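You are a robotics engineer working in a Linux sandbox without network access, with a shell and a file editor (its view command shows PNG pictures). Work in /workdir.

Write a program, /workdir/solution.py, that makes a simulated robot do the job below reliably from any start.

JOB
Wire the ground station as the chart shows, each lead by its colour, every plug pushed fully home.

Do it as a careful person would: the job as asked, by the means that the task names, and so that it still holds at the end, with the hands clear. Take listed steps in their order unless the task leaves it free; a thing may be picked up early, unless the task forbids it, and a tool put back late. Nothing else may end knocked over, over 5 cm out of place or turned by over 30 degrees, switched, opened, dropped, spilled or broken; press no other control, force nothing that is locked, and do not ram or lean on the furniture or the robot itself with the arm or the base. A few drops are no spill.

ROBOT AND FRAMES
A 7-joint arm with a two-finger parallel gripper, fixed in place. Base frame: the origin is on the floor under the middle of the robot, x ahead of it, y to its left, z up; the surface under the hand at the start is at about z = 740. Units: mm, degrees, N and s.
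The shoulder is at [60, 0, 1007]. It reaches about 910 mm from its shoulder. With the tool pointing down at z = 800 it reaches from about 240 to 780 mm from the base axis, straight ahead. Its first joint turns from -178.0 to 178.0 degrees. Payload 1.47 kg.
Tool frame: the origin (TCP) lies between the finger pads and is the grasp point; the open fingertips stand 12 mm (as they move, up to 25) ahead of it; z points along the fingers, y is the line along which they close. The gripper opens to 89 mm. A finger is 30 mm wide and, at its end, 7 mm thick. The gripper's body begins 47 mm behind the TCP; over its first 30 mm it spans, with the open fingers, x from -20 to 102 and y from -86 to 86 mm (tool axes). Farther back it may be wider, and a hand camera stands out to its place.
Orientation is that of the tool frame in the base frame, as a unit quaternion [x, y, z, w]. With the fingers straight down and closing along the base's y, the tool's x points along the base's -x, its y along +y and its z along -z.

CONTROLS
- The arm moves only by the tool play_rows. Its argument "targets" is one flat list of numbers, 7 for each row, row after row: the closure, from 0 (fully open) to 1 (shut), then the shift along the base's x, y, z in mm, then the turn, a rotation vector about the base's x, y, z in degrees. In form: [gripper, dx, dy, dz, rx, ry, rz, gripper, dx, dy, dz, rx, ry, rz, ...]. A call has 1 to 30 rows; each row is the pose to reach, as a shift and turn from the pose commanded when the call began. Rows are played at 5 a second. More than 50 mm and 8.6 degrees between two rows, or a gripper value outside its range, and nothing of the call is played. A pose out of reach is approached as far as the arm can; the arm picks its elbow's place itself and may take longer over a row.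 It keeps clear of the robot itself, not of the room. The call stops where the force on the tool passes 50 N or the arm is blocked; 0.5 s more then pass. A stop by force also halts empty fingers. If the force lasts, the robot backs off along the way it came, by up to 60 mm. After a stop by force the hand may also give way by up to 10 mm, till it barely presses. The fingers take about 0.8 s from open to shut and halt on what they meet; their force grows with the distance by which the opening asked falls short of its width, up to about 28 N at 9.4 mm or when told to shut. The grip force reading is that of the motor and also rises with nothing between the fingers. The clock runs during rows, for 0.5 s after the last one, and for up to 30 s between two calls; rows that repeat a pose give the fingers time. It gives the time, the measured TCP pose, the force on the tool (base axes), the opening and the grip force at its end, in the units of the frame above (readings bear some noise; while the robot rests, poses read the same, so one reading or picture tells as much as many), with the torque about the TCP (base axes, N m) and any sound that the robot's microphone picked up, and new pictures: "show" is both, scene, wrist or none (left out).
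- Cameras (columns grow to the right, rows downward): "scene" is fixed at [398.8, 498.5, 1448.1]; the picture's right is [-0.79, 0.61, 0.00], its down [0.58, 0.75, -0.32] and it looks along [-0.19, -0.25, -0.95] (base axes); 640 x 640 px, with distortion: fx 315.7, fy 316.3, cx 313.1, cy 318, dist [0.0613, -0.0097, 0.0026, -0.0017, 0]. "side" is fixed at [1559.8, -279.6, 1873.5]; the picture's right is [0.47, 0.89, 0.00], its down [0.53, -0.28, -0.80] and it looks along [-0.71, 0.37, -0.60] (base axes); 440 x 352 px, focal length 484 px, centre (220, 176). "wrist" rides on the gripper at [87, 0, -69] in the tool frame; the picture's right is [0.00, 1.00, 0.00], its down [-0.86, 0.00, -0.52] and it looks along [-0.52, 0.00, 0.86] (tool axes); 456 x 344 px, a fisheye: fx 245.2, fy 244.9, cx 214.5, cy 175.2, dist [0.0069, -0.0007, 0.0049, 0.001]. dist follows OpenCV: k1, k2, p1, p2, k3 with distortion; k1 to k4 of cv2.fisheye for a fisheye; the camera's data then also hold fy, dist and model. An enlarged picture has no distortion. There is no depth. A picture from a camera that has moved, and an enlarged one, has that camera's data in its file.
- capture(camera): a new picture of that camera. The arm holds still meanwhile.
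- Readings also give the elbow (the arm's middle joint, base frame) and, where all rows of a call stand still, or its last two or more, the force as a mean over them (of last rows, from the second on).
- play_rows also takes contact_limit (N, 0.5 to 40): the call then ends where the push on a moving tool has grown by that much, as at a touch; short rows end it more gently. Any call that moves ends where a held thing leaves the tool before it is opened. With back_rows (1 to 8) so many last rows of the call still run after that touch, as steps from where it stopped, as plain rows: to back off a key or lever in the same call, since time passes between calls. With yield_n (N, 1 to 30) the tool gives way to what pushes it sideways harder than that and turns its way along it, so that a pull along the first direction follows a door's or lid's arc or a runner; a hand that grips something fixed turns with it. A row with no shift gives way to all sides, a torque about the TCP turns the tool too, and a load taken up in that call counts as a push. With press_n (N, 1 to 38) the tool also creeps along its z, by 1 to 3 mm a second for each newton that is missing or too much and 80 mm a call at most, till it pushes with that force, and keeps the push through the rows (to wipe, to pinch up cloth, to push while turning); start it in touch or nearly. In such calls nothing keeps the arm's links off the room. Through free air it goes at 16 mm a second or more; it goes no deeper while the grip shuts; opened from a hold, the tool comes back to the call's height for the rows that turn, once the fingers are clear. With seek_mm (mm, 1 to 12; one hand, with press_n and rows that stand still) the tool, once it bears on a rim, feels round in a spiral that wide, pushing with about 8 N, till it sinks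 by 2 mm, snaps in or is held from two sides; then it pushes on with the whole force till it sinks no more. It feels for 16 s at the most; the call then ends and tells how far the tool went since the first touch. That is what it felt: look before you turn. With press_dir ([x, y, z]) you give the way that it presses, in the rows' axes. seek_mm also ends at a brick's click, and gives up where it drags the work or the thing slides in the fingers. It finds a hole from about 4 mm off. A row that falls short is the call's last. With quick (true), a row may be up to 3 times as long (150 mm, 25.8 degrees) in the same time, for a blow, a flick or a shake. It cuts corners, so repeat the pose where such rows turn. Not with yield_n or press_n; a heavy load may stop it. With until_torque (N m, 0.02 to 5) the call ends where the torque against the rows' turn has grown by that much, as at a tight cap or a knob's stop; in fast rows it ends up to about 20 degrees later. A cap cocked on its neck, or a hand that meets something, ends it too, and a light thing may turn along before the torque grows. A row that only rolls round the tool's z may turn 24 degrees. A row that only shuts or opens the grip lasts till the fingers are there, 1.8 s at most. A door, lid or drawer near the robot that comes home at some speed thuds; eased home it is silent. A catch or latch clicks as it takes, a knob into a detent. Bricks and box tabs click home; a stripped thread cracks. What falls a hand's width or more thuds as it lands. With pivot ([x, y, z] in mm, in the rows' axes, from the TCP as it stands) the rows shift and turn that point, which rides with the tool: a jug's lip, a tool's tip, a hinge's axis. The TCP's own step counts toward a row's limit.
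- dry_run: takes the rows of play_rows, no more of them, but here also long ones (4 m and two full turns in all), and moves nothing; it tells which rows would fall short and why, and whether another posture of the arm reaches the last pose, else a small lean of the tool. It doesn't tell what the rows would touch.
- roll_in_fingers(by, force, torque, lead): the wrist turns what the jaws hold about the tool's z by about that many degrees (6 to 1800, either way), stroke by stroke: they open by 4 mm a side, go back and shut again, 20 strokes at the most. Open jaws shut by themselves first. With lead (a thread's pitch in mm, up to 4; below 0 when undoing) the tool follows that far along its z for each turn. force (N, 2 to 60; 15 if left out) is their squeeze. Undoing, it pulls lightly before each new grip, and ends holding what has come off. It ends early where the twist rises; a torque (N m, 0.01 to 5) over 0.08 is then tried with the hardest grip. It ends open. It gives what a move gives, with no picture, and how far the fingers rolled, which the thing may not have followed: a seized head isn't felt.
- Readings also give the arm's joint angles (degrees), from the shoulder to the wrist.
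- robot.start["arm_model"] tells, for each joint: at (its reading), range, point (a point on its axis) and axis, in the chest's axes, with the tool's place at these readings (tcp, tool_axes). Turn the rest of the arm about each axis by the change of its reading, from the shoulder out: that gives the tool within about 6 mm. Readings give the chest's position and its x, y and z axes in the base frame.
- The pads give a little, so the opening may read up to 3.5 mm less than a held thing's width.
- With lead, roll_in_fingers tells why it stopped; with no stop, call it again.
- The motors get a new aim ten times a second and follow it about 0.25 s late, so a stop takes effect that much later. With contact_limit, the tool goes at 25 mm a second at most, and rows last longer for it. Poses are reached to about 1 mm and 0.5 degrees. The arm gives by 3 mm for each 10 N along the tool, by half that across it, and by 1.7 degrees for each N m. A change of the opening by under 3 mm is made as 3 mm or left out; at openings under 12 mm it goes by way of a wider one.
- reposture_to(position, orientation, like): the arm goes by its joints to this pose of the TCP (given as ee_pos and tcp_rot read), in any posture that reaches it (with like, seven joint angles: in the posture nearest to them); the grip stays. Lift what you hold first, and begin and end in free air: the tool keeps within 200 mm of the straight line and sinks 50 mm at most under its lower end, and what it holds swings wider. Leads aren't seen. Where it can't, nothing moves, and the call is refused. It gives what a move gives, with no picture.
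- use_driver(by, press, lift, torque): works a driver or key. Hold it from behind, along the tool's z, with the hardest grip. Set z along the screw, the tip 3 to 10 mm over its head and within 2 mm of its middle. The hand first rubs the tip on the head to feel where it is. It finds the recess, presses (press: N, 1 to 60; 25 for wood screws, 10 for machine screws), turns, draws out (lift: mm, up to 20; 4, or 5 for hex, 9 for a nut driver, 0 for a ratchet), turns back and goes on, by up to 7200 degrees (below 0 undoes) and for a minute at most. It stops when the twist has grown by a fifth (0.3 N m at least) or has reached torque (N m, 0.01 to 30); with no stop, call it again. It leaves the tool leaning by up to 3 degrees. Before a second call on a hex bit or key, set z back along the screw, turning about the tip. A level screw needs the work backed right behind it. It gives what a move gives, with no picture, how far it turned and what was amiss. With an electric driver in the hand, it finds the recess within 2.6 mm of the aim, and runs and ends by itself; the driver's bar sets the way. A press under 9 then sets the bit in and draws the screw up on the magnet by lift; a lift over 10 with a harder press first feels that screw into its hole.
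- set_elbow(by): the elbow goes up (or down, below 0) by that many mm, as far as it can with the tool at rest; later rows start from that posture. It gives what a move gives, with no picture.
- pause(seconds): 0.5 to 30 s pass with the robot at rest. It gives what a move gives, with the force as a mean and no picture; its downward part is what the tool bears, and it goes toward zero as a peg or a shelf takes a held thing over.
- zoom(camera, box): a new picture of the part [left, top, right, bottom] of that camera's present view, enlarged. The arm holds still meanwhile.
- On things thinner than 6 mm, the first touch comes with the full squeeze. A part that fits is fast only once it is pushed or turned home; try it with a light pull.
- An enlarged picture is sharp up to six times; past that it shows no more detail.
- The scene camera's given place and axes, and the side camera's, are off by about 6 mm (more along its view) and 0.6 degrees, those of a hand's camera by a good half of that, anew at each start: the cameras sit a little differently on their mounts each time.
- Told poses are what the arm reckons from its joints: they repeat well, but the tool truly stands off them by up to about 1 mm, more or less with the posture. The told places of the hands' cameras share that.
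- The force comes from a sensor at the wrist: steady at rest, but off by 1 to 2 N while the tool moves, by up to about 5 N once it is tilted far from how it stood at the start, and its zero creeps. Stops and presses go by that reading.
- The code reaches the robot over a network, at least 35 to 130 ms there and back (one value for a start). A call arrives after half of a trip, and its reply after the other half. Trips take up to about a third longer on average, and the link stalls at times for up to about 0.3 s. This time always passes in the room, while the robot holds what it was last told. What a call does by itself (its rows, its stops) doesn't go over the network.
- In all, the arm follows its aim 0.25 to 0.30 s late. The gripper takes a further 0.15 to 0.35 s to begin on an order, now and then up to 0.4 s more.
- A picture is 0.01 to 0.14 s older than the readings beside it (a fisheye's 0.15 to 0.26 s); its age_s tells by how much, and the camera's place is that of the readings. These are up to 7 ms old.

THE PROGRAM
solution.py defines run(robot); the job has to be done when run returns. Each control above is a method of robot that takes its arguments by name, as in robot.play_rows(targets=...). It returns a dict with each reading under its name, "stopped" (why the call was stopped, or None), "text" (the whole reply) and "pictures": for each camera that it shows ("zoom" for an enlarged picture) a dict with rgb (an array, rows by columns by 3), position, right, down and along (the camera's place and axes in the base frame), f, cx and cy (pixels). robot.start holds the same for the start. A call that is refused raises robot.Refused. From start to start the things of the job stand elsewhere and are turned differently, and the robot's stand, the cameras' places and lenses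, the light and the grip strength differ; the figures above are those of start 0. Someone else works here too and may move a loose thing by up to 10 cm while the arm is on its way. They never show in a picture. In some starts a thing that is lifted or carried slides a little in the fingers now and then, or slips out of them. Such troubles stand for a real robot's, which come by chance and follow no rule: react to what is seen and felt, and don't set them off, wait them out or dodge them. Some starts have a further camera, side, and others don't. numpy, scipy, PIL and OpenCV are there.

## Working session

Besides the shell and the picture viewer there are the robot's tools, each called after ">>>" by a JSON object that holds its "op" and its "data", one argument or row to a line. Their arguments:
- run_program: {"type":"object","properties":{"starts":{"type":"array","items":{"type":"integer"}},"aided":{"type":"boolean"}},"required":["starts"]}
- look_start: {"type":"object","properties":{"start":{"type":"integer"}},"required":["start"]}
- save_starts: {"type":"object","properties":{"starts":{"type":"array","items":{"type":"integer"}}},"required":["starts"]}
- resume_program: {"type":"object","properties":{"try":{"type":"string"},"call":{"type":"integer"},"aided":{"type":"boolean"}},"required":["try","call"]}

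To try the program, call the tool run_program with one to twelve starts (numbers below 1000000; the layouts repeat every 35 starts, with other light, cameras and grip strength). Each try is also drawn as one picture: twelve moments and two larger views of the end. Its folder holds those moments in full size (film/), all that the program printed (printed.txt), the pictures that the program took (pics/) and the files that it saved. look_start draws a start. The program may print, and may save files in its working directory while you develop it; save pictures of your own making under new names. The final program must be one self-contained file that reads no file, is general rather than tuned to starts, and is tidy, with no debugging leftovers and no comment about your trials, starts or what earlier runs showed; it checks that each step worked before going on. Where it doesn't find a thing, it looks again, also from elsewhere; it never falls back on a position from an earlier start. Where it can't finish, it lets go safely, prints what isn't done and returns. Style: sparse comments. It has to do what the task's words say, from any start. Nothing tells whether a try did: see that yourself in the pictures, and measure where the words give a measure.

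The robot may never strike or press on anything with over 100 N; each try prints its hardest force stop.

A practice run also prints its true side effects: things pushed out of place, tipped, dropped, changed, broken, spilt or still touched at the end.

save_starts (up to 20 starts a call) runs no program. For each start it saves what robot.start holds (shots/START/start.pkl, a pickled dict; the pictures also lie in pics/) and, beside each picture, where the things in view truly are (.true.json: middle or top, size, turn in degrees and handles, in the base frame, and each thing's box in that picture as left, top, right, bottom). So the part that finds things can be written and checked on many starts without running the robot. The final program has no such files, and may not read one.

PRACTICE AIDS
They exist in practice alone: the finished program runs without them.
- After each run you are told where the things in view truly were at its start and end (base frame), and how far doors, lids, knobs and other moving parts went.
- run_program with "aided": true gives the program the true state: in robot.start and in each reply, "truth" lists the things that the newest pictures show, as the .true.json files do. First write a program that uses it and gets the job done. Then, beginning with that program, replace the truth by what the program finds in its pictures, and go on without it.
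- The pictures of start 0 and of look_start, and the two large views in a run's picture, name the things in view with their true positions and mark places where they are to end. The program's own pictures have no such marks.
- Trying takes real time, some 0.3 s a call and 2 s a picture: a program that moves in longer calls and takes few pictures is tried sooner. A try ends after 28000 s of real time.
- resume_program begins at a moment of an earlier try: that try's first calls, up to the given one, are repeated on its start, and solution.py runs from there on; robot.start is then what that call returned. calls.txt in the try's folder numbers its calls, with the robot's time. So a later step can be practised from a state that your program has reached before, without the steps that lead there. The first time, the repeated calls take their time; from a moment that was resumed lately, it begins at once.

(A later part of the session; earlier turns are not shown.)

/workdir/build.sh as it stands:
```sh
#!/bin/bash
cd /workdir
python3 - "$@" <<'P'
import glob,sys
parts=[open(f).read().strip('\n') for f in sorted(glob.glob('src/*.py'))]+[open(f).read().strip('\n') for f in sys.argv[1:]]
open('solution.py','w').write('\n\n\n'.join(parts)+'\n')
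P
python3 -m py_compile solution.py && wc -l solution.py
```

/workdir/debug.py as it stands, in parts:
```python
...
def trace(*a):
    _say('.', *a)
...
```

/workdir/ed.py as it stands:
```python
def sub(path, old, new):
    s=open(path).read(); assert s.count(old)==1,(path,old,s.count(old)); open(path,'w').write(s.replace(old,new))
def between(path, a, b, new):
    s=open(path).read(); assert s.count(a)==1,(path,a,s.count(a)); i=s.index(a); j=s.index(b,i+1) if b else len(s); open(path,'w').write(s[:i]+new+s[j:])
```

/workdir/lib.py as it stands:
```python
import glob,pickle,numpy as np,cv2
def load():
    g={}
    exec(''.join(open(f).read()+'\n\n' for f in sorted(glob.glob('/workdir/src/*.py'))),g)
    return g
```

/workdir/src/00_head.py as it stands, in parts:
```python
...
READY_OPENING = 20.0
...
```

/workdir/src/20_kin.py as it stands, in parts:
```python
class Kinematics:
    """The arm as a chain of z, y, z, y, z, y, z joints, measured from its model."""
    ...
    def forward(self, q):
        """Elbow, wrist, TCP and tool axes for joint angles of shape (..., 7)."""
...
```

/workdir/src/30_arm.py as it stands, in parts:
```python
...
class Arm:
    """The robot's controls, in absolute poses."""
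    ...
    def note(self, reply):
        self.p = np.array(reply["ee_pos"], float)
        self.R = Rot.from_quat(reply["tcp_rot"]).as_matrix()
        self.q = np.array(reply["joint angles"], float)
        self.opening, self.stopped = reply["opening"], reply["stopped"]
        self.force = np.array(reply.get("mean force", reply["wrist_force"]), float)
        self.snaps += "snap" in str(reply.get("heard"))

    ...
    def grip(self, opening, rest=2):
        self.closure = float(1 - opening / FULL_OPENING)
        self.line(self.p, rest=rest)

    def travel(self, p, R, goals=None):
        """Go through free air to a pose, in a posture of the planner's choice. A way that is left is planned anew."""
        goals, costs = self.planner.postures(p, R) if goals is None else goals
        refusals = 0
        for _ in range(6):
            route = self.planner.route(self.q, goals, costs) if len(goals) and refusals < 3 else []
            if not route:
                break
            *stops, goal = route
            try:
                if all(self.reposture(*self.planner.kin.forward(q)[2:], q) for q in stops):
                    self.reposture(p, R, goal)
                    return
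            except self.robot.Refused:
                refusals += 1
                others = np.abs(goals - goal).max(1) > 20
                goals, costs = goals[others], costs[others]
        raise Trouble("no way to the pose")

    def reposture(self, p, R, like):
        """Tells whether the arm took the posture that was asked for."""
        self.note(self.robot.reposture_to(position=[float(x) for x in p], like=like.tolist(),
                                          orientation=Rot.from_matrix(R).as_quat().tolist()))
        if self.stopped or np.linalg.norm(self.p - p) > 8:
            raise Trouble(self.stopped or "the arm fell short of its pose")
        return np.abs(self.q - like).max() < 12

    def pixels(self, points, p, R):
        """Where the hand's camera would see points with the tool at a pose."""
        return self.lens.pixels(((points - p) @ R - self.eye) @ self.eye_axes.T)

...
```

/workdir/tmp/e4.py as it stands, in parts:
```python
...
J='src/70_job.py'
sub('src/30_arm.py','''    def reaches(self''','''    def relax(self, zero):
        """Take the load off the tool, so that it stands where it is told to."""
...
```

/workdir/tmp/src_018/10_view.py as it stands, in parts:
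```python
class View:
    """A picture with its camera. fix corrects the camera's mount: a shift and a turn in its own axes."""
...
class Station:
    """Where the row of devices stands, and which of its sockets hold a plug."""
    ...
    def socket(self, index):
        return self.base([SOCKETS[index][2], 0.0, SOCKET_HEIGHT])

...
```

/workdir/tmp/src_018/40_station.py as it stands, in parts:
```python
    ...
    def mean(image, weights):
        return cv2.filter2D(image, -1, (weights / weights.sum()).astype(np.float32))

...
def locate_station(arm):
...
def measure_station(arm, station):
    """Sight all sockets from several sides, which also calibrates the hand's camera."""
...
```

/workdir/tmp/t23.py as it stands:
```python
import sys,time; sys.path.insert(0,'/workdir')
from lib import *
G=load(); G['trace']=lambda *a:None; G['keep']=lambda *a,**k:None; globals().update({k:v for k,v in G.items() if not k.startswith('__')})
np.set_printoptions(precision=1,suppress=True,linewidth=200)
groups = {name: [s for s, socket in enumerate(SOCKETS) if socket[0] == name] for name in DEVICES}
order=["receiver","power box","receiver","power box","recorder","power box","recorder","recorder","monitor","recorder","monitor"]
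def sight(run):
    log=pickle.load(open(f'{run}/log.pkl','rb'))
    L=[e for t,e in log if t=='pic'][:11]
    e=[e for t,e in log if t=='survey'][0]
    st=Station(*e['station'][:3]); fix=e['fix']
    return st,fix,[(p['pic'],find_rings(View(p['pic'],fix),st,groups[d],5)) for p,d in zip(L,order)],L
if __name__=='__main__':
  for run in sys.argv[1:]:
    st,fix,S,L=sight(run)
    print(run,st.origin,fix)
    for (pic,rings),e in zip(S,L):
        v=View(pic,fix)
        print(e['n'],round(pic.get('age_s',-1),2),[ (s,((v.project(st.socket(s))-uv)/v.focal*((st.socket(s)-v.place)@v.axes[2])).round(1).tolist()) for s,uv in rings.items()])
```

```bash
cd /workdir && sed -n '318,360p;1074,1086p;1160,1183p' runs/019_start29/trace.txt | cut -c1-125; echo; sed -n '1274,1290p' runs/019_start29/trace.txt | cut -c1-125
```

```text
   #232 369s rows [200.2 -53.5  73.7] [-0.1, -0.1, -0.1] 14.1 [ 45  30   0 111  -5  18  33]  
   #233 pic
. hold [ 0.6 -3.1  0.1] [-1.   0.1  0.2 -0. ] raw [0.3 1.5 2.4 2.3]
   #235 371s rows [200.3 -53.8 115.2] [0.1, -0.3, -0.1] 14.1 [ 44  25   0 110  -4  24  32]  
   #236 373s rows [186.8 -58.9 115.5] [0.2, -0.1, 0.1] 14.1 [ 28  24  16 113   1  24  -8]  
   #237 375s rows [172.5 -68.  115.1] [0.3, -0.3, -0.2] 14.1 [ 14  27  31 109   2  35 -51]  
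   #238 376s rows [172.2 -66.7  99.9] [0.0, -0.1, 0.0] 14.1 [ 14  29  30 110   0  32 -51]  
   #239 pic
. hold [ 0.8 -2.8 -0.3] [-1.3  0.1  0.3 -0. ] raw [0.2 1.7 2.5 2.3]
   #240 378s rows [171.9 -48.1  71.3] [0.1, -0.2, -0.3] 14.1 [ 18  34  28 108  -1  29 -49]  
   #241 380s rows [172.3 -41.3  65.6] [0.27, -0.1, -0.18] 14.1 [ 18  35  28 106  -1  29 -49]  
   #242 382s rows [172.2 -36.9  64.1] [0.6, 0.3, -0.5] 13.3 [ 20  36  27 106  -2  29 -48] stopped in row 6: touch 
. push left 9.2 [ 0.3  0.4 -0.3] [ 0.2 -9.2 -0.9]
   #243 383s rows [172.2 -36.7  64.3] [0.18, -2.67, -1.08] 13.3 [ 20  36  27 105  -2  30 -47]  
. push left 9.0 [-0.1 -2.6 -0.9] [ 0.2 -9.  -0.7]
   #244 384s rows [172.3 -36.7  64.4] [-0.63, -5.62, -0.34] 13.3 [ 20  36  27 105  -2  30 -47]  
. push left 9.0 [-0.9 -5.5 -0.2] [ 0.3 -9.  -0.6]
   #245 386s rows [172.4 -35.4  64.4] [-1.84, -9.13, 0.97] 13.3 [ 20  36  27 105  -3  30 -47]  
. push left 7.7 [-2.1 -9.   1.1] [ 0.4 -7.7 -0.6]
. tried 0 0 left 7.7 force 9 0 [ 0.4 -7.7 -0.6]
   #246 387s rows [172.1 -35.6  64.3] [1.8, -2.24, -2.01] 13.3 [ 20  36  27 105  -3  29 -47]  
   #247 389s rows [172.2 -35.6  64.2] [2.16, -1.57, -2.51] 13.3 [ 20  36  27 105  -3  29 -47]  
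   #248 390s rows [172.3 -35.6  64.1] [0.84, -1.36, -0.8] 13.3 [ 20  36  27 105  -2  29 -47]  
   #249 392s rows [172.5 -40.5  67. ] [0.58, 0.5, -1.06] 13.3 [ 18  35  28 106  -2  29 -49]  
   #250 393s rows [172.1 -37.6  65.3] [0.8, 0.0, -0.5] 13.3 [ 19  36  28 106  -2  29 -48] stopped in row 5: touch 
. push left 9.9 [ 0.2 -0.5  0.6] [ 0.1 -9.9  0.3]
   #251 395s rows [172.  -37.6  65.2] [-0.19, -2.55, -1.19] 13.3 [ 19  36  27 106  -2  29 -48]  
. push left 9.9 [-0.8 -3.1 -0.1] [-0.  -9.9  0.2]
   #252 396s rows [172.2 -36.8  65.3] [-0.62, -4.8, -0.54] 13.3 [ 20  36  27 106  -2  29 -48]  
. push left 9.1 [-1.2 -5.3  0.5] [ 0.2 -9.1  0.3]
   #253 398s rows [172.  -36.2  65.5] [-0.88, -6.71, 0.21] 13.3 [ 20  36  27 106  -2  29 -48]  
. push left 8.5 [-1.5 -7.2  1.3] [-0.  -8.5  0.5]
   #254 399s rows [172.1 -35.3  65.7] [-1.54, -9.52, 1.16] 13.3 [ 20  36  27 105  -2  29 -47]  
. push left 7.6 [ -2.1 -10.    2.2] [ 0.1 -7.6  0.7]
. tried 0 1.8 left 7.6 force 10 0 [ 0.1 -7.6  0.7]
   #255 400s rows [172.  -35.4  65.6] [1.39, -3.13, -3.03] 13.3 [ 20  36  27 106  -2  29 -47]  
   #256 402s rows [171.9 -35.4  65.5] [2.54, -0.83, -4.64] 13.3 [ 20  36  27 106  -2  29 -47]  
   #257 403s rows [172.  -35.6  65.4] [0.56, -1.61, -1.3] 13.3 [ 19  36  28 106  -2  28 -48]  
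   #258 405s rows [172.  -35.7  65.2] [3.03, 7.1, -1.51] 13.3 [ 19  36  28 106  -2  28 -48]  
   #259 407s rows [171.9 -45.7  62.3] [0.12, -0.21, -0.02] 13.3 [ 18  35  28 107  -2  29 -48]  
. NOT AT START [-0.1 -5.  -1. ]
   #260 408s rows [171.9 -47.4  62. ] [0.1, -0.4, -0.3] 13.3 [ 18  35  28 107  -2  29 -49]  
   #261 410s rows [172.  -67.4  91.7] [0.2, 0.0, -0.3] 13.3 [ 14  30  30 110   0  32 -51]  
   #780 pic
. hold [-0.4 -3.1  2.6] [-0.6  0.1  0.   0.1] raw [-0.6 -0.2  0.9  1.6]
   #781 1219s rows [172.3 -47.6  72.7] [0.5, -0.7, 0.5] 12.9 [ 28  30  16 110  26  26 -71]  
   #782 1221s rows [171.6 -41.   66.5] [0.54, -0.54, 0.43] 12.9 [ 29  32  16 109  26  25 -71]  
   #783 1222s rows [172.4 -40.1  66.8] [0.7, -0.8, 0.3] 12.9 [ 30  32  15 109  25  25 -70] stopped in row 4: touch 
. push left 12.2 [ 0.2 -0.3 -0.1] [  0.4 -12.2   0.4]
   #784 1224s rows [172.5 -40.1  66.3] [1.21, -3.56, 0.17] 12.9 [ 30  32  16 109  25  25 -70]  
. push left 12.2 [ 0.7 -3.  -0.3] [  0.5 -12.2  -0.1]
   #785 1225s rows [172.7 -40.1  66.4] [-0.9, -7.75, 1.42] 12.9 [ 30  32  15 109  25  25 -70]  
. push left 12.2 [-1.4 -7.2  1. ] [  0.7 -12.2  -0. ]
   #786 1227s rows [173.  -40.1  66.4] [-1.48, -10.73, 2.26] 12.9 [ 30  32  15 109  25  25 -70]  
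. push left 12.2 [ -2.  -10.2   1.8] [  1.  -12.2  -0. ]
. tried 0 0 left 12.2 force 11 0 [  1.  -12.2  -0. ]
. tried 0 3.6 left 12.1 force 11 0 [  1.7 -12.1   4.8]
   #831 1290s rows [173.4 -40.1  71.2] [1.01, -6.62, -1.13] 12.9 [ 29  32  16 109  24  25 -69]  
   #832 1292s rows [172.7 -40.   66.7] [0.73, -7.14, 2.35] 12.9 [ 28  32  17 110  25  24 -70]  
   #833 1294s rows [170.8 -39.8  61.4] [1.33, -4.43, 0.59] 12.9 [ 28  33  17 109  25  24 -70]  
   #834 1295s rows [172.1 -37.8  60.3] [1.6, 1.4, -1.0] 13.3 [ 28  33  17 109  24  24 -70] stopped in row 4: touch 
. push left 9.9 [ 0.3  5.8 -1.6] [ 0.1 -9.9 -6.1]
   #835 1296s rows [172.3 -37.8  60.4] [0.04, -2.99, 1.07] 13.3 [ 29  33  17 109  24  24 -69]  
. push left 9.9 [-1.3  1.4  0.5] [ 0.3 -9.9 -6. ]
   #836 1298s rows [172.4 -37.4  60.4] [-0.73, -5.52, 1.78] 13.3 [ 29  33  17 108  24  24 -69]  
. push left 9.5 [-2.1 -1.1  1.2] [ 0.4 -9.5 -6. ]
   #837 1299s rows [172.3 -36.8  60.6] [-1.52, -7.74, 2.56] 13.3 [ 29  33  17 108  24  25 -69]  
. push left 8.9 [-2.8 -3.3  2. ] [ 0.3 -8.9 -5.8]
   #838 1300s rows [172.5 -35.8  60.5] [-2.39, -10.24, 3.57] 13.3 [ 29  33  16 108  24  25 -69]  
. push left 7.9 [-3.7 -5.8  3. ] [ 0.5 -7.9 -5.9]
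   #839 1302s rows [172.6 -35.3  60.6] [-3.21, -13.13, 4.51] 13.3 [ 29  33  16 108  23  25 -68]  
. push left 7.4 [-4.5 -8.7  3.9] [ 0.6 -7.4 -5.8]
   #840 1303s rows [172.3 -34.8  60.8] [-2.94, -15.26, 4.17] 13.3 [ 30  33  16 108  23  25 -68]  
. push left 6.9 [ -4.3 -10.8   3.6] [ 0.3 -6.9 -5.6]
   #841 1305s rows [172.5 -32.9  60.9] [-3.5, -17.9, 5.13] 13.3 [ 30  34  16 107  23  26 -67]  
. push left 5.0 [ -4.8 -13.5   4.5] [ 0.5 -5.  -5.5]
   #842 1306s rows [172.5 -30.6  61. ] [-3.71, -19.19, 5.58] 13.3 [ 30  34  15 107  22  26 -67]  snap
. push left 2.7 [ -5.  -14.8   5. ] [ 0.5 -2.7 -5.4]
   #843 1308s rows [172.6 -30.6  61.1] [-4.58, -20.99, 6.35] 13.3 [ 30  34  15 106  22  26 -67]  
. tried 0 -3.6 left 2.7 force 19 1 [ 0.6 -2.7 -5.3]

   #908 1405s rows [ 339.2 -143.   130.8] [0.54, -0.57, 0.6] 21.8 [ 19  46   6  70  23  62 -92]  
   #909 1408s rp [-180.2  -57.7  123.3] [103  -7 -20 156  21   3 -28] dq 1   
   #910 1410s rows [-180.   -39.    85.8] [0.4, -0.8, 0.7] 21.8 [114   6 -24 146  68   2 -67]  
   #911 1413s rows [-179.4  -33.1   63.4] [0.51, -0.66, 0.63] 21.8 [110  12 -19 141  89   3 -87]  
   #912 1415s rows [-179.5  -33.1   63.4] [0.41, -0.75, 0.62] 13.3 [110  12 -19 141  89   3 -87]  
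. push left 3.7 [-0.1 -0.1 -0. ] [ 0.5 -3.7 -0.2]
   #913 1416s rows [-179.5  -33.    63.5] [-0.15, -6.83, 3.92] 13.3 [110  12 -19 141  88   3 -86]  
. push left 3.6 [-0.7 -6.2  3.3] [ 0.5 -3.6 -0.1]
   #914 1418s rows [-179.4  -32.7   63.6] [-0.61, -12.69, 7.32] 13.3 [110  12 -19 141  86   3 -84]  
. push left 3.3 [ -1.1 -12.    6.7] [ 0.6 -3.3  0. ]
   #915 1419s rows [-179.3  -32.6   63.7] [-0.72, -17.47, 9.14] 12.9 [113  12 -23 141  85   4 -82]  
. push left 3.2 [ -1.2 -16.8   8.5] [ 0.7 -3.2  0.1]
   #916 1421s rows [-179.2  -32.6   63.8] [-1.13, -23.46, 12.94] 13.3 [113  12 -23 141  83   4 -80]  
. push left 3.2 [ -1.6 -22.8  12.3] [ 0.8 -3.2  0.2]
. reseat 0 3.19 [ -1.6 -22.8  12.3] 13.3 0
   #917 1422s rows [-179.3  -32.6   63.9] [1.85, -4.33, -3.53] 13.3 [113  12 -23 141  84   4 -80]  
   #918 1424s rows [-179.3  -32.7   63.9] [1.77, -2.9, -5.38] 13.3 [113  12 -23 141  85   4 -82]  
```

```bash
cd /workdir && cat > tmp/t25.py <<'P'
import glob,re,numpy as np,sys
np.set_printoptions(precision=1,suppress=True,linewidth=200)
for run in sorted(glob.glob(sys.argv[1])):
    out=[];sock=None;ins=[]
    for l in open(run+'/trace.txt'):
        if l.startswith('. === next'): sock=int(l.split()[-1])
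        if l.startswith('. tried'):
            w=l.split(); left=float(w[5]); ok=w[8]!='0'
            out.append(('%d:%.1f'%(sock,left)) if ok else 'x%.1f'%(left-(14 if sock in(1,5,7,9) else 10)))
        if l.startswith('. inspect'): ins.append(l.split()[-1])
    print(run[5:],' '.join(out[:22]),'|',' '.join(ins[-10:]))
P
python3 tmp/t25.py 'runs/01[789]*'
```

```text
017_start10 9:-0.8 7:0.5 1:2.8 5:0.4 0:2.6 3:1.3 4:1.4 8:-0.4 x-2.4 x-2.5 x-1.4 x-1.6 x-2.3 2:1.8 6:1.0 | -0.6 -0.2 -0.4 -0.5 -0.7 -0.9 -1.7 -1.3 -1.6 -1.6
017_start11 1:-0.3 5:-1.2 x-2.2 9:-2.1 7:-1.1 0:0.6 3:-0.4 6:0.2 2:-0.0 8:-1.5 4:0.1 | 0.6 0.5 0.1 -0.0 -0.4 0.6 -0.0 -0.7 -1.2 -1.3
017_start12 1:0.7 5:1.3 9:-0.5 0:0.1 7:1.3 6:-0.3 4:0.4 2:-0.1 3:0.3 8:-0.9 | 0.3 0.3 0.2 0.6 -0.1 0.3 -0.1 -0.0 -2.3 -0.0
017_start13 1:2.1 5:1.8 9:0.9 0:2.9 x-1.9 x-2.1 x0.5 6:0.9 3:2.2 2:1.6 8:1.4 4:2.5 7:1.9 | 0.7 0.8 0.3 0.9 0.5 1.3 0.1 0.5 2.0 0.8
017_start14 1:-0.6 5:-0.4 8:-0.4 4:0.3 3:0.8 0:0.1 x-1.9 9:-0.2 7:0.5 6:0.0 2:-0.5 | 0.7 -0.0 0.1 1.2 0.1 0.1 -0.1 0.5 0.2 0.1
017_start16 0:0.1 3:0.2 8:-0.7 4:0.4 5:-0.2 1:-0.4 6:0.7 x-1.3 9:-3.1 2:0.0 7:-0.0 | -0.3 -0.4 -0.4 -0.2 -0.0 -0.1 -0.8 -0.5 -0.2 -0.2
018_start17 1:-0.1 5:0.6 9:-0.4 7:1.6 0:0.4 3:1.3 6:1.5 8:-0.5 x-2.4 4:1.4 2:0.7 | 0.7 0.6 0.9 0.1 0.3 1.2 1.3 1.1 1.3 1.5
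018_start19 8:0.2 4:0.7 9:1.1 7:2.0 5:1.0 1:1.3 3:1.3 0:1.7 6:1.6 2:0.9 | 0.5 -0.5 -0.3 0.1 -0.4 -0.4 0.1 0.2 0.6 1.3
018_start20 1:0.3 9:-1.0 7:-0.6 5:-1.2 6:-0.8 2:1.3 0:0.3 3:-0.2 4:-0.4 8:-0.6 | 0.3 0.3 0.7 -0.6 -0.8 -0.0 -0.7 -0.8 -1.3 -1.7
018_start21 6:-1.7 2:-1.1 x-16.6 8:-1.4 4:-1.4 9:-1.0 7:-0.8 5:-0.9 1:-0.1 0:-1.4 3:-1.1 | -0.1 0.1 -0.0 -1.1 -1.0 -2.2 -1.2 -0.5 -1.9 -0.6
018_start23 9:-1.0 7:0.9 8:-1.5 4:-1.0 5:0.2 1:-0.4 0:-1.1 3:-0.4 6:0.3 2:-0.9 | -0.6 -0.3 -1.0 -0.3 -0.5 -0.2 -0.7 -1.1 0.2 -0.5
018_start24 1:0.1 5:0.1 9:0.0 7:0.5 0:0.1 4:1.5 3:0.5 8:-0.0 6:0.9 2:0.1 | 0.1 0.5 0.2 -0.1 0.4 -0.2 0.1 0.2 0.1 0.1
018_start26 1:1.1 5:-0.5 9:-1.7 7:0.8 4:-0.1 0:0.3 3:0.2 8:-1.2 6:-0.6 2:0.2 | -0.5 0.1 -0.3 -0.2 -0.4 0.4 -0.9 -0.7 0.1 -1.5
018_start28 1:0.3 5:0.4 9:0.8 6:0.5 7:0.2 4:0.6 2:1.2 8:-0.3 0:0.3 3:0.4 | 0.4 -0.1 1.2 0.1 0.6 -0.0 -0.2 -0.1 1.2 0.4
019_start15 8:0.7 4:1.7 9:0.0 7:0.6 1:-0.1 5:0.0 2:0.3 6:0.2 3:0.3 0:-0.6 | -0.4 -0.4 -0.2 -0.1 -0.5 -0.8 -0.5 -0.3 0.9 0.3
019_start27 8:0.3 4:-0.9 9:-0.6 7:0.7 6:0.7 2:0.5 5:-0.1 1:0.0 0:-0.6 3:-0.2 | -0.5 -1.0 -0.8 -0.4 -0.7 -0.7 -1.9 -1.3 1.6 -1.3
019_start28 1:0.3 5:0.8 0:0.9 9:0.1 3:1.4 7:0.8 6:0.8 4:-0.1 2:0.8 8:-0.2 | 0.6 0.1 0.2 0.4 0.1 0.9 0.3 0.2 0.8 -0.6
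019_start29 1:2.1 5:1.8 8:1.8 4:2.1 x-2.3 x-2.4 9:1.7 7:1.9 0:3.3 x-1.6 x-2.0 x-2.1 x-1.9 x-1.8 x-2.4 x-1.6 x-2.3 x-2.0 3:1.9 x-2.5 x-2.1 x2.2 | 4.5 3.0 2.4 2.6 2.3 2.3 2.3 1.9 2.4 2.4
019_start30 0:0.9 9:1.0 7:1.8 5:0.9 1:1.9 4:0.8 3:1.1 x-1.8 x-1.9 x-1.6 x-1.8 x-2.1 6:1.3 2:1.2 8:1.3 | 0.1 0.4 0.2 0.4 0.4 0.6 0.7 0.7 0.8 1.9
019_start31 1:0.7 5:2.2 0:2.2 x-1.4 x0.0 x-0.6 x0.0 9:-0.4 7:1.5 x-2.3 3:1.2 6:1.9 2:1.1 4:2.3 8:0.9 | -1.1 -0.9 -1.0 -0.7 -0.9 0.9 -0.2 -0.9 -0.5 -0.4
019_start32 9:0.8 7:0.1 1:0.5 5:0.9 0:1.4 3:1.0 4:1.0 8:0.3 6:-0.4 2:0.3 | 0.2 -0.0 0.4 -0.5 -0.5 0.6 -0.3 -0.2 0.2 -0.8
019_start33 9:1.8 7:1.1 0:0.0 3:0.5 4:0.9 8:0.9 2:0.4 6:1.7 1:-0.1 5:0.1 | -0.0 -0.7 -0.0 -0.0 -0.3 -0.7 0.3 -0.1 0.4 0.8
```

```bash
cd /workdir && cat > tmp/t26.py <<'P'
import sys; sys.path.insert(0,'/workdir/tmp')
from t23 import *
ALL=pickle.load(open('tmp/sight.pkl','rb'))
np.set_printoptions(precision=2,suppress=True,linewidth=200)
for run in ('runs/019_start29','runs/018_start17','runs/017_start10','runs/019_start27'):
    x0,fix,S,poses=ALL[run]
    print(run,[ (((np.array(p['position'])-q)@R).round(1).tolist()) for (p,r),(q,R) in zip(S,poses)])
    print([p['age_s'] for p,r in S], {k:v for k,v in S[0][0].items() if k!='rgb'})
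P
python3 tmp/t26.py; grep "^. hold" runs/019_start29/trace.txt | head -24 | cut -c1-80; sed -n 1,8p runs/019_start29/calls.txt | cut -c1-250
```

```text
runs/019_start29 [[85.9, 0.3, -69.5], [85.8, 0.2, -69.4], [87.3, -0.1, -69.1], [87.3, -0.1, -69.1], [87.4, -0.1, -69.0], [85.9, 0.0, -69.2], [85.9, 0.0, -69.2], [86.0, -0.3, -69.9], [85.9, -0.3, -70.1], [86.0, 0.1, -69.6], [85.9, -0.1, -69.9]]
[0.155, 0.178, 0.166, 0.169, 0.172, 0.177, 0.157, 0.162, 0.175, 0.155, 0.168] {'position': array([162.3, 327.5, 935.1]), 'right': array([-0.71,  0.71, -0.  ]), 'down': array([0.34, 0.35, 0.87]), 'along': array([ 0.62,  0.62, -0.49]), 'f': 562.2, 'cx': -221.0, 'cy': 514.3, 'age_s': 0.155}
runs/018_start17 [[87.0, 0.5, -69.8], [86.8, 0.7, -69.8], [87.3, -0.2, -69.4], [87.3, -0.5, -69.4], [87.4, -0.6, -69.3], [86.6, 1.1, -69.2], [86.6, 1.2, -69.3], [86.6, 0.6, -69.5], [86.6, 0.5, -69.6], [86.6, 0.6, -69.9], [86.7, 0.5, -70.0]]
[0.179, 0.188, 0.196, 0.193, 0.202, 0.205, 0.201, 0.204, 0.18, 0.203, 0.203] {'position': array([ 59.6, 375.1, 934.9]), 'right': array([-0.71,  0.71, -0.  ]), 'down': array([0.34, 0.34, 0.88]), 'along': array([ 0.62,  0.62, -0.48]), 'f': 551.9, 'cx': -217.2, 'cy': 516.7, 'age_s': 0.179}
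runs/017_start10 [[86.0, -0.1, -69.6], [85.9, -0.1, -69.6], [87.3, 0.2, -69.6], [87.2, 0.2, -69.5], [87.3, 0.2, -69.6], [86.4, -0.4, -69.2], [86.3, -0.4, -69.3], [86.5, -0.3, -69.5], [86.2, -0.4, -69.6], [86.4, 0.0, -69.3], [86.2, 0.0, -69.5]]
[0.247, 0.247, 0.225, 0.248, 0.238, 0.246, 0.236, 0.233, 0.233, 0.225, 0.248] {'position': array([ 66.4, 368.3, 935. ]), 'right': array([-0.71,  0.7 ,  0.  ]), 'down': array([0.34, 0.34, 0.87]), 'along': array([ 0.62,  0.62, -0.49]), 'f': 559.0, 'cx': -220.0, 'cy': 519.7, 'age_s': 0.247}
runs/019_start27 [[86.8, 0.5, -69.2], [86.6, 0.5, -69.2], [87.3, -0.4, -69.4], [87.4, -0.5, -69.4], [87.4, -0.5, -69.4], [86.3, 0.1, -69.0], [86.3, 0.2, -68.9], [86.2, -0.2, -69.6], [86.3, -0.3, -69.6], [86.5, 0.1, -69.4], [86.4, 0.0, -69.4]]
[0.203, 0.193, 0.195, 0.195, 0.174, 0.198, 0.177, 0.195, 0.175, 0.195, 0.175] {'position': array([ 12.1, 428.7, 935.4]), 'right': array([-0.71,  0.7 , -0.  ]), 'down': array([0.28, 0.29, 0.92]), 'along': array([ 0.65,  0.65, -0.4 ]), 'f': 508.5, 'cx': -208.2, 'cy': 556.7, 'age_s': 0.203}
. hold [ 0.5 -0.3  0.1] [-0.2  0.2 -0.1  0.1] raw [0.4 0.8 0.5 0.7]
. hold [ 0.3 -0.6  0.1] [-0.3  0.1  0.   0. ] raw [0.2 0.6 0.6 0.6]
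. hold [ 1.3 -0.5 -0.1] [-0.2  0.1  0.   0. ] raw [1.3 1.6 1.4 1.3]
. hold [ 1.3 -0.3  0. ] [-0.2  0.2 -0.1  0.1] raw [1.1 1.6 1.1 1.3]
. hold [ 0.9 -0.7  1.6] [-0.1  0.  -0.   0.1] raw [0.6 0.8 1.  1.3]
. hold [ 1.  -0.5  3.9] [-0.1  0.  -0.1  0.2] raw [0.7 0.9 0.9 1.6]
. hold [-0.4 -0.3  1. ] [ 0.  -0.1  0.   0. ] raw [-0.5 -0.6 -0.4 -0.2]
. hold [-0.5 -0.3  0.8] [ 0.  -0.1  0.   0. ] raw [-0.5 -0.6 -0.4 -0.3]
. hold [ 0.6 -3.1  0.1] [-1.   0.1  0.2 -0. ] raw [0.3 1.5 2.4 2.3]
. hold [ 0.8 -2.8 -0.3] [-1.3  0.1  0.3 -0. ] raw [0.2 1.7 2.5 2.3]
. hold [-0.1 -0.6  0.9] [-0.3  0.1  0.1  0. ] raw [-0.5 -0.1 -0.   0. ]
. hold [-0.  -0.6 -0. ] [-0.3  0.1  0.1 -0. ] raw [-0.4 -0.1  0.1  0. ]
. hold [-0.3 -0.8  0.3] [-0.2  0.   0.4 -0.1] raw [-0.1  0.1  0.7  0.3]
. hold [-0.4 -0.9  0.3] [-0.3  0.1  0.2 -0. ] raw [-0.4  0.   0.5  0.3]
. hold [ 0.  -0.9 -0.1] [-0.4  0.1  0.   0.1] raw [-0.3  0.2  0.3  0.5]
. hold [-0.1 -1.  -0.3] [-0.5  0.1  0.   0.1] raw [-0.5  0.2  0.3  0.4]
. hold [ 1.1 -0.8 -0.3] [-0.2  0.1  0.2 -0.1] raw [1.2 1.5 1.5 1.2]
. hold [ 1.  -1.2  1.3] [-0.3  0.1  0.1  0. ] raw [1.1 1.4 1.8 1.9]
. hold [ 0.5 -0.7 -1.3] [-0.3  0.1  0.1 -0. ] raw [0.5 1.1 0.8 0.5]
. hold [ 0.5 -0.7 -1.3] [-0.3  0.1  0.1 -0. ] raw [0.4 1.1 0.8 0.5]
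. hold [ 0.6 -1.4 -0.4] [-0.3  0.1  0.2 -0. ] raw [0.5 1.1 1.4 1.2]
. hold [ 0.5 -1.6 -0.9] [-1.1  0.1  0.2 -0. ] raw [-0.2  1.1  1.4  1.1]
. hold [-0.3 -0.3 -3.5] [-0.2  0.1  0.1 -0.1] raw [-0.2  0.5 -0.2 -0.9]
. hold [-0.4 -0.5 -3.4] [-0.3  0.1  0.1 -0. ] raw [-0.5  0.4 -0.3 -0.9]
1 2.0 s play_rows
2 5.9 s reposture_to
3 6.0 s zoom
4 6.0 s zoom
5 10.3 s reposture_to
6 10.4 s zoom
7 10.5 s zoom
8 10.5 s zoom
```

```bash
cd /workdir && python3 - <<'P'
from ed import *
sub('src/30_arm.py',"""                    self.reposture(p, R, goal)
                    return
""","""                    self.reposture(p, R, goal)
                    return self.note(self.robot.pause(seconds=0.5))
""")
P
cat > exp1.py <<'P'
def run(robot):
    global trace
    trace = print
    np.set_printoptions(precision=1, suppress=True, linewidth=200)
    arm = Arm(robot)
    arm.grip(READY_OPENING)
    station = measure_station(arm, locate_station(arm))
P
./build.sh exp1.py
```

```text
1782 solution.py
```

>>> {"op": "run_program", "data": {
  "starts": [29,17,10],
  "aided": true
}}

```text
start 29: the program ran to its end; ended at 26 s after 22 calls; force stops 0; side effects: none; picture: runs/020_start29/film.png
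truly, at the start (base frame, mm): red lead middle [308.0, 297.0, 743.0]; red plug middle [66.0, 315.0, 746.0], turned 86.0 degrees; red plug middle [550.0, 279.0, 746.0], turned -94.0 degrees; yellow lead middle [542.0, 354.0, 743.0]; yellow plug middle [301.0, 311.0, 746.0], turned 100.0 degrees; yellow plug middle [782.0, 398.0, 746.0], turned -81.0 degrees; blue lead middle [278.0, 422.0, 743.0]; blue plug middle [36.0, 399.0, 746.0], turned 94.0 degrees; blue plug middle [519.0, 450.0, 746.0], turned -85.0 degrees; orange lead middle [430.0, 417.0, 744.0]; orange plug middle [194.0, 367.0, 746.0], turned 98.0 degrees; orange plug middle [669.0, 450.0, 746.0], turned -80.0 degrees; purple lead middle [401.0, 375.0, 744.0]; purple plug middle [161.0, 419.0, 747.0], turned 85.0 degrees; purple plug middle [643.0, 338.0, 747.0], turned -97.0 degrees
truly, at the end (base frame, mm): red lead middle [308.0, 297.0, 743.0]; red plug middle [66.0, 315.0, 746.0], turned 86.0 degrees; red plug middle [550.0, 279.0, 746.0], turned -94.0 degrees; yellow lead middle [542.0, 354.0, 743.0]; yellow plug middle [301.0, 311.0, 746.0], turned 100.0 degrees; yellow plug middle [782.0, 398.0, 746.0], turned -81.0 degrees; blue lead middle [278.0, 422.0, 743.0]; blue plug middle [36.0, 399.0, 746.0], turned 94.0 degrees; blue plug middle [519.0, 450.0, 746.0], turned -85.0 degrees; orange lead middle [430.0, 417.0, 744.0]; orange plug middle [194.0, 367.0, 746.0], turned 98.0 degrees; orange plug middle [669.0, 450.0, 746.0], turned -80.0 degrees; purple lead middle [401.0, 375.0, 744.0]; purple plug middle [161.0, 419.0, 747.0], turned 85.0 degrees; purple plug middle [643.0, 338.0, 747.0], turned -97.0 degrees
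rings 29 24 0.56 [308.6 491.  740. ] 89.98 [-0.6  1.1 10.5  0.2 -0.2 -0.2]

start 17: the program ran to its end; ended at 29 s after 24 calls; force stops 0; side effects: none; picture: runs/020_start17/film.png
truly, at the start (base frame, mm): red lead middle [250.0, 333.0, 743.0]; red plug middle [7.0, 331.0, 746.0], turned 91.0 degrees; red plug middle [493.0, 336.0, 746.0], turned -89.0 degrees; yellow lead middle [356.0, 424.0, 744.0]; yellow plug middle [119.0, 368.0, 746.0], turned 95.0 degrees; yellow plug middle [590.0, 495.0, 746.0], turned -74.0 degrees; blue lead middle [220.0, 409.0, 744.0]; blue plug middle [-21.0, 412.0, 746.0], turned 99.0 degrees; blue plug middle [461.0, 394.0, 746.0], turned -90.0 degrees; orange lead middle [381.0, 439.0, 745.0]; orange plug middle [140.0, 443.0, 746.0], turned 97.0 degrees; orange plug middle [623.0, 437.0, 746.0], turned -88.0 degrees; purple lead middle [194.0, 427.0, 743.0]; purple plug middle [-43.0, 378.0, 746.0], turned 90.0 degrees; purple plug middle [428.0, 499.0, 746.0], turned -74.0 degrees
truly, at the end (base frame, mm): red lead middle [250.0, 333.0, 743.0]; red plug middle [7.0, 331.0, 746.0], turned 91.0 degrees; red plug middle [493.0, 336.0, 746.0], turned -89.0 degrees; yellow lead middle [356.0, 424.0, 744.0]; yellow plug middle [119.0, 368.0, 746.0], turned 95.0 degrees; yellow plug middle [590.0, 495.0, 746.0], turned -74.0 degrees; blue lead middle [220.0, 409.0, 744.0]; blue plug middle [-21.0, 412.0, 746.0], turned 99.0 degrees; blue plug middle [461.0, 394.0, 746.0], turned -90.0 degrees; orange lead middle [381.0, 439.0, 745.0]; orange plug middle [140.0, 443.0, 746.0], turned 97.0 degrees; orange plug middle [623.0, 437.0, 746.0], turned -88.0 degrees; purple lead middle [194.0,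 427.0, 743.0]; purple plug middle [-43.0, 378.0, 746.0], turned 90.0 degrees; purple plug middle [428.0, 499.0, 746.0], turned -74.0 degrees
rings 29 23 0.82 [208.  539.8 740. ] 90.17 [ 2.5  3.1  2.3 -0.5  0.1  0.1]

start 10: the program ran to its end; ended at 24 s after 23 calls; force stops 0; side effects: none; picture: runs/020_start10/film.png
truly, at the start (base frame, mm): red lead middle [255.0, 345.0, 743.0]; red plug middle [13.0, 364.0, 746.0], turned 86.0 degrees; red plug middle [497.0, 325.0, 746.0], turned -95.0 degrees; yellow lead middle [436.0, 411.0, 743.0]; yellow plug middle [193.0, 382.0, 746.0], turned 96.0 degrees; yellow plug middle [679.0, 440.0, 746.0], turned -83.0 degrees; blue lead middle [149.0, 411.0, 743.0]; blue plug middle [-93.0, 426.0, 746.0], turned 87.0 degrees; blue plug middle [387.0, 372.0, 747.0], turned -109.0 degrees; orange lead middle [386.0, 505.0, 743.0]; orange plug middle [143.0, 498.0, 746.0], turned 92.0 degrees; orange plug middle [628.0, 512.0, 746.0], turned -88.0 degrees; purple lead middle [247.0, 448.0, 743.0]; purple plug middle [2.0, 448.0, 746.0], turned 90.0 degrees; purple plug middle [492.0, 449.0, 746.0], turned -90.0 degrees
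truly, at the end (base frame, mm): red lead middle [255.0, 345.0, 743.0]; red plug middle [13.0, 364.0, 746.0], turned 86.0 degrees; red plug middle [497.0, 325.0, 746.0], turned -95.0 degrees; yellow lead middle [436.0, 411.0, 743.0]; yellow plug middle [193.0, 382.0, 746.0], turned 96.0 degrees; yellow plug middle [679.0, 440.0, 746.0], turned -83.0 degrees; blue lead middle [149.0, 411.0, 743.0]; blue plug middle [-93.0, 426.0, 746.0], turned 87.0 degrees; blue plug middle [387.0, 372.0, 747.0], turned -109.0 degrees; orange lead middle [386.0, 505.0, 743.0]; orange plug middle [143.0, 498.0, 746.0], turned 92.0 degrees; orange plug middle [628.0, 512.0, 746.0], turned -88.0 degrees; purple lead middle [247.0, 448.0, 743.0]; purple plug middle [2.0, 448.0, 746.0], turned 90.0 degrees; purple plug middle [492.0, 449.0, 746.0], turned -90.0 degrees
rings 29 29 0.24 [208.7 539.1 740. ] 90.04 [ 3.6 -0.6  0.2  0.  -0.1 -0. ]
```

```bash
cd /workdir && cat > tmp/t27.py <<'P'
import sys,re; sys.path.insert(0,'/workdir/tmp')
from t23 import *
ALL=pickle.load(open('tmp/sight.pkl','rb'))
np.set_printoptions(precision=2,suppress=True,linewidth=200)
def joints(run):
    out=[];q=None
    for l in open(run+'/trace.txt'):
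        m=[x for x in re.findall(r'\[([-\d\s]+)\]',l) if len(x.split())==7]
        if m: q=np.array(m[0].split(),float)
        if 'pic' in l: out.append(q)
        if len(out)==11: return out
def misses(S,Q,kin,x,mode):
    station,out=Station(*x[:3]),[]
    e=x[9:]
    for (picture,rings),q in zip(S,Q):
        view=View(picture,x[3:9])
        if mode=='joints':
            _,_,p0,R0=kin.forward(q); _,_,p1,R1=kin.forward(q+e)
            D=R1@R0.T; view.place=p1+D@(view.place-p0); view.axes=view.axes@D.T
        for s,uv in rings.items():
            seen=(station.socket(s)-view.place)@view.axes.T
            if mode=='lens':
                r=np.hypot(*seen[:2]); a=np.arctan2(r,seen[2]); xy=seen[:2]/r*a*(1+e[0]+e[1]*a*a)*[1,1+e[4]]+e[2:4]
                a=np.hypot(*xy); seen2=np.r_[xy/a*np.sin(a),np.cos(a)]*np.linalg.norm(seen)
            else: seen2=seen
            out.append((view.pixels(seen2)-uv)/view.focal*seen[2])
    return np.array(out)
for run in ('runs/019_start29','runs/018_start17','runs/017_start10','runs/015_start7','runs/019_start27','runs/016_start9','runs/019_start15'):
    x0,fix,S,poses=ALL[run]; Q=joints(run)
    kin=Kinematics(pickle.load(open(f"shots/{int(run.split('start')[1])%35}/start.pkl",'rb')))
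    print(run)
    for mode,d in (('none',[]),('lens',[.02,.02,.02,.02,.01]),('joints',[.4]*7)):
        guess=np.r_[x0,np.zeros(6+len(d))]; doubt=np.r_[40,40,5,4,4,4,.4,.4,.4,d]
        x=least_squares(lambda x:np.r_[misses(S,Q,kin,x,mode).ravel()/0.3,(x-guess)/doubt],guess).x
        print('  ',mode,'rms %.2f'%np.sqrt((misses(S,Q,kin,x,mode)**2).mean()),x[:9],(x[9:]*(100 if mode=='lens' else 1)))
P
python3 tmp/t27.py
```

```text
runs/019_start29
   none rms 0.98 [308.88 490.19  90.2   -0.7    1.19  10.6    0.17  -0.28  -0.15] []
   lens rms 0.80 [308.46 489.65  90.24  -2.27  -0.42  -0.69   0.06  -0.35  -0.11] [ 5.18 -2.52 -0.63 -0.4   1.57]
   joints rms 0.25 [310.1  488.33  90.01  -0.83  -0.16   9.5    0.36  -0.27  -0.16] [ 0.   -0.05 -0.12  0.15  0.07 -0.23 -0.08]
runs/018_start17
   none rms 0.86 [207.84 539.91  90.17   2.53   4.61   2.33  -0.87   0.05   0.02] []
   lens rms 0.67 [207.48 539.39  90.2    2.     1.16  -7.4   -1.13   0.23   0.09] [ 4.14 -2.44 -0.63 -1.5   1.81]
   joints rms 0.22 [212.01 539.72  89.58   2.75   2.86   1.43  -0.52   0.11  -0.18] [ 0.01  0.21 -0.33 -0.27  0.06  0.22  0.19]
runs/017_start10
   none rms 0.72 [208.57 539.59  90.03   4.12   1.65   1.36  -0.46   0.01  -0.13] []
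   lens rms 0.54 [208.88 539.57  90.03   5.64   0.68   9.71   0.16   0.35  -0.12] [-4.11  1.73  0.14  0.65  0.45]
   joints rms 0.45 [211.03 539.44  89.75   2.97   1.52   2.54  -0.5   -0.04   0.48] [ 0.   -0.11 -0.33  0.13  0.06 -0.28  0.66]
runs/015_start7
   none rms 0.61 [209.78 541.38  90.01   2.99  -1.11  -5.79   0.06   0.2   -0.35] []
   lens rms 0.46 [209.68 540.78  90.03   4.41  -5.79  -7.02   0.48   0.38  -0.31] [-0.07 -0.42  0.22 -0.67  2.43]
   joints rms 0.33 [219.83 540.67  88.48   2.71  -2.68  -4.88   0.26   0.16  -0.74] [ 0.02 -0.08 -0.99 -0.05 -0.12  0.11  0.59]
runs/019_start27
   none rms 0.18 [159.11 589.55  90.1   -1.52  -1.36  -3.28  -0.05  -0.34   0.02] []
   lens rms 0.17 [159.12 589.56  90.1   -1.76  -1.34  -3.73  -0.08   0.12   0.07] [ 0.18 -0.02 -0.9  -0.05  0.  ]
   joints rms 0.13 [160.04 589.78  89.95  -1.29  -1.59  -3.38   0.01  -0.23  -0.33] [ 0.    0.06 -0.07 -0.08 -0.03  0.03 -0.26]
runs/016_start9
   none rms 0.38 [258.28 490.03  90.16  -1.83   0.94   4.49   0.4   -0.15   0.37] []
   lens rms 0.36 [258.28 489.85  90.16  -1.69   0.01   3.88   0.42   0.22   0.42] [ 0.01  0.06 -0.56 -0.23  0.55]
   joints rms 0.32 [262.82 489.3   89.64  -2.03   1.41   4.2    0.41   0.02   0.19] [ 0.01  0.29 -0.4  -0.27 -0.12  0.11  0.05]
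runs/019_start15
   none rms 0.52 [159.25 490.    90.06   0.27  -2.66   6.57   0.19   0.06  -0.03] []
   lens rms 0.38 [159.39 490.09  90.03   1.34  -3.    13.33   0.49  -0.04  -0.08] [-3.38  1.46  0.67  0.25 -0.17]
   joints rms 0.14 [160.85 487.53  89.81   0.55  -1.3    5.67   0.     0.07   0.15] [ 0.   -0.11 -0.35  0.17 -0.1   0.14  0.13]
```

```bash
cd /workdir && cat > tmp/t28.py <<'P'
import glob,re,numpy as np,sys
for run in sorted(glob.glob(sys.argv[1])):
    seq=[]
    for l in open(run+'/trace.txt'):
        if l.startswith('. === next'): sock=int(l.split()[-1]); seq=[]
        if l.startswith('. push'):
            w=l.replace('[',' ').replace(']',' ').split(); seq.append((float(w[3]),float(w[5])))
        if l.startswith('. reseat'): seq=[]
        if l.startswith('. tried'):
            w=l.split(); pin=14 if sock in(1,5,7,9) else 10
            if w[8]=='0' and not (run.endswith('29')): print(run[5:],sock,w[2:4],' '.join('%.1f/%.0f'%(a-pin,-f) for a,f in seq))
            seq=[]
P
python3 tmp/t28.py 'runs/01[5-9]*'
```

```text
015_start22 9 ['0', '0'] -0.1/0 -0.1/4 -0.1/6 -0.2/10
015_start22 9 ['0', '0'] 0.2/0 0.2/2 0.1/7 0.0/9
015_start22 9 ['0', '0'] 0.0/0 0.0/4 0.0/6 -0.1/10
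015_start22 9 ['0', '0'] 0.0/0 0.0/4 0.0/6 0.0/10
015_start22 9 ['0', '0'] -0.8/0 -0.8/4 -0.9/6 -0.9/10
015_start22 9 ['0', '0'] 0.0/0 0.0/4 -0.1/6 -0.1/11
015_start22 9 ['0', '0'] -0.4/-0 -0.5/4 -0.5/6 -0.6/10
015_start22 9 ['0', '0'] -1.1/0 -0.9/4 -0.9/7 -1.0/10
015_start22 9 ['0', '0'] -0.2/0 -0.1/4 -0.1/6 0.0/10
015_start22 9 ['0', '0'] -0.4/-0 -0.3/4 -0.4/6 -0.4/10
015_start22 9 ['0', '0'] -0.2/1 -0.2/4 -0.3/7 -0.3/10
015_start3 8 ['0', '0'] -1.1/0 -1.2/3 -1.7/6 -2.2/8
015_start34 1 ['0', '0'] 0.4/0 0.6/2 0.4/8 0.4/11
015_start4 7 ['0', '0'] 2.9/0 2.8/4 2.8/6 2.8/10
015_start4 7 ['0', '1.8'] 3.1/-9
015_start4 7 ['0', '-1.8'] 3.0/-0 2.9/4 2.8/8 2.8/10
015_start4 7 ['1.8', '0'] 2.9/-9
015_start4 7 ['-1.8', '0'] 3.0/0 2.9/4 2.9/8 2.9/10
015_start5 8 ['0', '0'] -0.2/0 -0.2/3 -0.6/5 -1.3/7 -1.5/10
015_start5 8 ['0', '0'] 0.0/-0 -0.4/4 -0.6/5 -1.4/7 -1.7/10
015_start5 8 ['0', '0'] -0.3/1 -0.4/3 -1.2/6 -1.6/8 -1.8/11
015_start5 8 ['0', '0'] 1.1/-0 0.3/2 -0.8/5 -1.3/6 -1.7/8
015_start5 8 ['0', '0'] 0.4/-0 0.1/3 -0.2/4 -1.2/6 -1.7/9
015_start5 8 ['0', '0'] -0.3/1 -0.3/4 -1.0/6 -1.5/8
015_start5 8 ['0', '0'] 0.5/0 0.3/2 -0.5/5 -1.1/6 -1.6/9
015_start5 8 ['0', '0'] 0.1/0 -0.3/3 -1.2/5 -1.5/7 -1.8/10
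015_start5 8 ['0', '0'] -0.2/-0 -0.2/3 -0.4/4 -1.5/7 -2.0/9
015_start5 8 ['0', '0'] 0.5/-0 0.3/2 -0.5/5 -1.3/6 -1.6/8 -1.8/10
015_start5 8 ['0', '0'] 0.4/2 -0.1/3 -0.7/5 -1.5/8
015_start5 8 ['0', '0'] 0.0/0 -0.3/4 -0.6/5 -1.5/7 -1.9/10
015_start5 8 ['0', '0'] -0.4/-0 -0.6/2 -0.7/4 -1.8/7 -2.1/10
015_start5 8 ['0', '0'] 0.5/0 0.1/2 -1.1/5 -1.4/7 -1.8/9
016_start22 9 ['0', '0'] -0.6/0 -0.7/4 -0.8/6 -0.8/9
016_start22 6 ['0', '0'] -0.9/-1 -1.0/3 -1.3/6 -2.1/9
016_start5 1 ['0', '0'] -1.5/0 -1.3/3 -1.4/8 -1.4/10
017_start10 2 ['0', '0'] -1.0/-2 -1.1/2 -1.3/8 -2.4/10
017_start10 2 ['0', '1.8'] 0.3/-1 0.3/3 -0.4/5 -1.4/8 -2.5/11
017_start10 2 ['0', '-1.8'] 0.2/2 -0.2/5 -1.1/6 -1.4/10
017_start10 2 ['1.8', '0'] -0.5/-2 -0.5/1 -0.7/5 -1.6/9
017_start10 2 ['-1.8', '0'] 0.7/-1 0.3/2 -0.4/5 -1.3/6 -2.3/9
017_start11 9 ['0', '0'] -1.9/0 -1.9/4 -1.9/7 -2.2/12
017_start13 6 ['0', '0'] -0.6/1 -1.0/5 -1.6/6 -1.9/9
017_start13 6 ['0', '1.8'] -0.8/1 -0.9/3 -1.6/6 -2.1/9
017_start13 6 ['0', '-1.8'] 0.6/1 0.7/3 0.5/9
017_start14 9 ['0', '0'] -1.6/0 -1.6/4 -1.7/7 -1.9/9
017_start16 9 ['0', '0'] -1.5/0 -1.3/2 -1.2/5 -1.3/8
018_start17 4 ['0', '0'] -0.2/0 -0.6/2 -1.8/6 -2.4/8
018_start21 8 ['0', '0'] -2.3/0 -2.4/3 -2.5/6 -2.7/11 -2.8/16 -2.9/20 -3.2/24 -3.5/29 -3.8/34 -4.0/37 -12.8/27 -13.0/31 -13.2/36 -16.6/37
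019_start30 6 ['0', '0'] 0.0/-0 -0.4/4 -1.3/6 -1.8/8
019_start30 6 ['0', '1.8'] -0.4/0 -0.7/4 -1.6/6 -1.9/9
019_start30 6 ['0', '-1.8'] -0.2/1 -0.5/5 -1.6/7
019_start30 6 ['1.8', '0'] -0.8/-0 -0.4/3 -1.3/6 -1.8/10
019_start30 6 ['-1.8', '0'] -0.4/1 -0.5/3 -1.6/6 -2.1/10
019_start31 9 ['0', '0'] -0.3/0 -0.5/4 -0.7/6 -1.3/7 -1.4/10
019_start31 9 ['0', '1.8'] 0.3/0 0.2/3 0.2/5 0.0/8 0.0/10
019_start31 9 ['0', '-1.8'] -0.5/0 -0.6/3 -0.6/5 -0.6/9
019_start31 9 ['1.8', '0'] 0.1/0 0.0/3 -0.1/5 0.1/8 0.0/10
019_start31 3 ['0', '0'] -1.2/-0 -0.5/2 -1.3/6 -2.3/8
```

```bash
cd /workdir && cat > tmp/t29.py <<'P'
import glob,re,numpy as np,sys
n=0;tops=[]
for run in sorted(glob.glob(sys.argv[1])):
    seq=[]
    for l in open(run+'/trace.txt'):
        if l.startswith('. === next'): sock=int(l.split()[-1]); seq=[]
        if l.startswith('. push'):
            w=l.replace('[',' ').replace(']',' ').split(); seq.append((float(w[3]),-float(w[5]),np.linalg.norm(list(map(float,w[4:7])))))
        if l.startswith('. reseat'): seq=[]
        if l.startswith('. tried'):
            w=l.split(); pin=14 if sock in(1,5,7,9) else 10
            if w[8]!='0':
                n+=1; touch=-99; bad=False
                for a,f,m in seq[:-1]:
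                    if f>2: touch=max(touch,a)
                    if m>9 and not a<max(pin-4,touch-0.7): bad=True
                s=run[5:]+' %d '%sock+' '.join('%.1f/%.0f'%(a-pin,f) for a,f,m in seq)
                if bad: print(s)
                tops.append((max(m for a,f,m in seq),s))
            seq=[]
print(n)
for t,s in sorted(tops)[::-1][:8]: print(round(t),s)
P
python3 tmp/t29.py 'runs/01[5-9]*'
```

```text
016_start22 6 -1.5/-1 -1.5/1 -1.9/6 -2.5/9 -3.6/13 -4.5/17 -5.1/22 -5.9/27 -8.6/27
016_start9 2 -2.4/-1 -2.5/2 -3.3/9 -4.6/13 -5.1/16 -8.9/16
348
35 015_start22 9 -0.5/1 -0.7/4 -3.9/3 -4.4/7 -7.2/8 -7.2/12 -7.7/15 -8.1/19 -8.7/23 -9.2/27 -9.8/31 -10.5/32 -17.8/28
34 016_start6 9 -3.9/-1 -4.1/5 -4.7/9 -7.5/9 -8.1/12 -8.9/18 -9.4/23 -9.9/27 -10.3/31 -15.5/28
31 017_start16 9 -1.8/0 -1.8/4 -4.4/4 -4.9/6 -7.5/6 -7.9/11 -8.5/14 -9.2/17 -9.5/21 -10.1/23 -11.2/26 -11.4/29 -17.1/25
29 017_start11 9 -4.9/2 -5.4/6 -6.3/10 -8.1/12 -8.2/18 -8.3/24 -8.8/28 -16.1/19
28 016_start22 6 -1.5/-1 -1.5/1 -1.9/6 -2.5/9 -3.6/13 -4.5/17 -5.1/22 -5.9/27 -8.6/27
27 016_start22 9 -2.9/1 -3.4/5 -5.0/7 -7.4/8 -7.5/12 -8.0/17 -8.6/20 -8.8/23 -9.6/25 -14.1/25
26 015_start5 1 -3.2/3 -6.4/4 -7.8/6 -8.9/11 -9.6/14 -10.0/20 -10.8/25 -16.6/18
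26 019_start31 9 -3.7/2 -3.8/5 -5.0/7 -7.7/8 -8.5/11 -9.2/15 -9.9/18 -10.4/21 -10.6/24 -14.4/23
```

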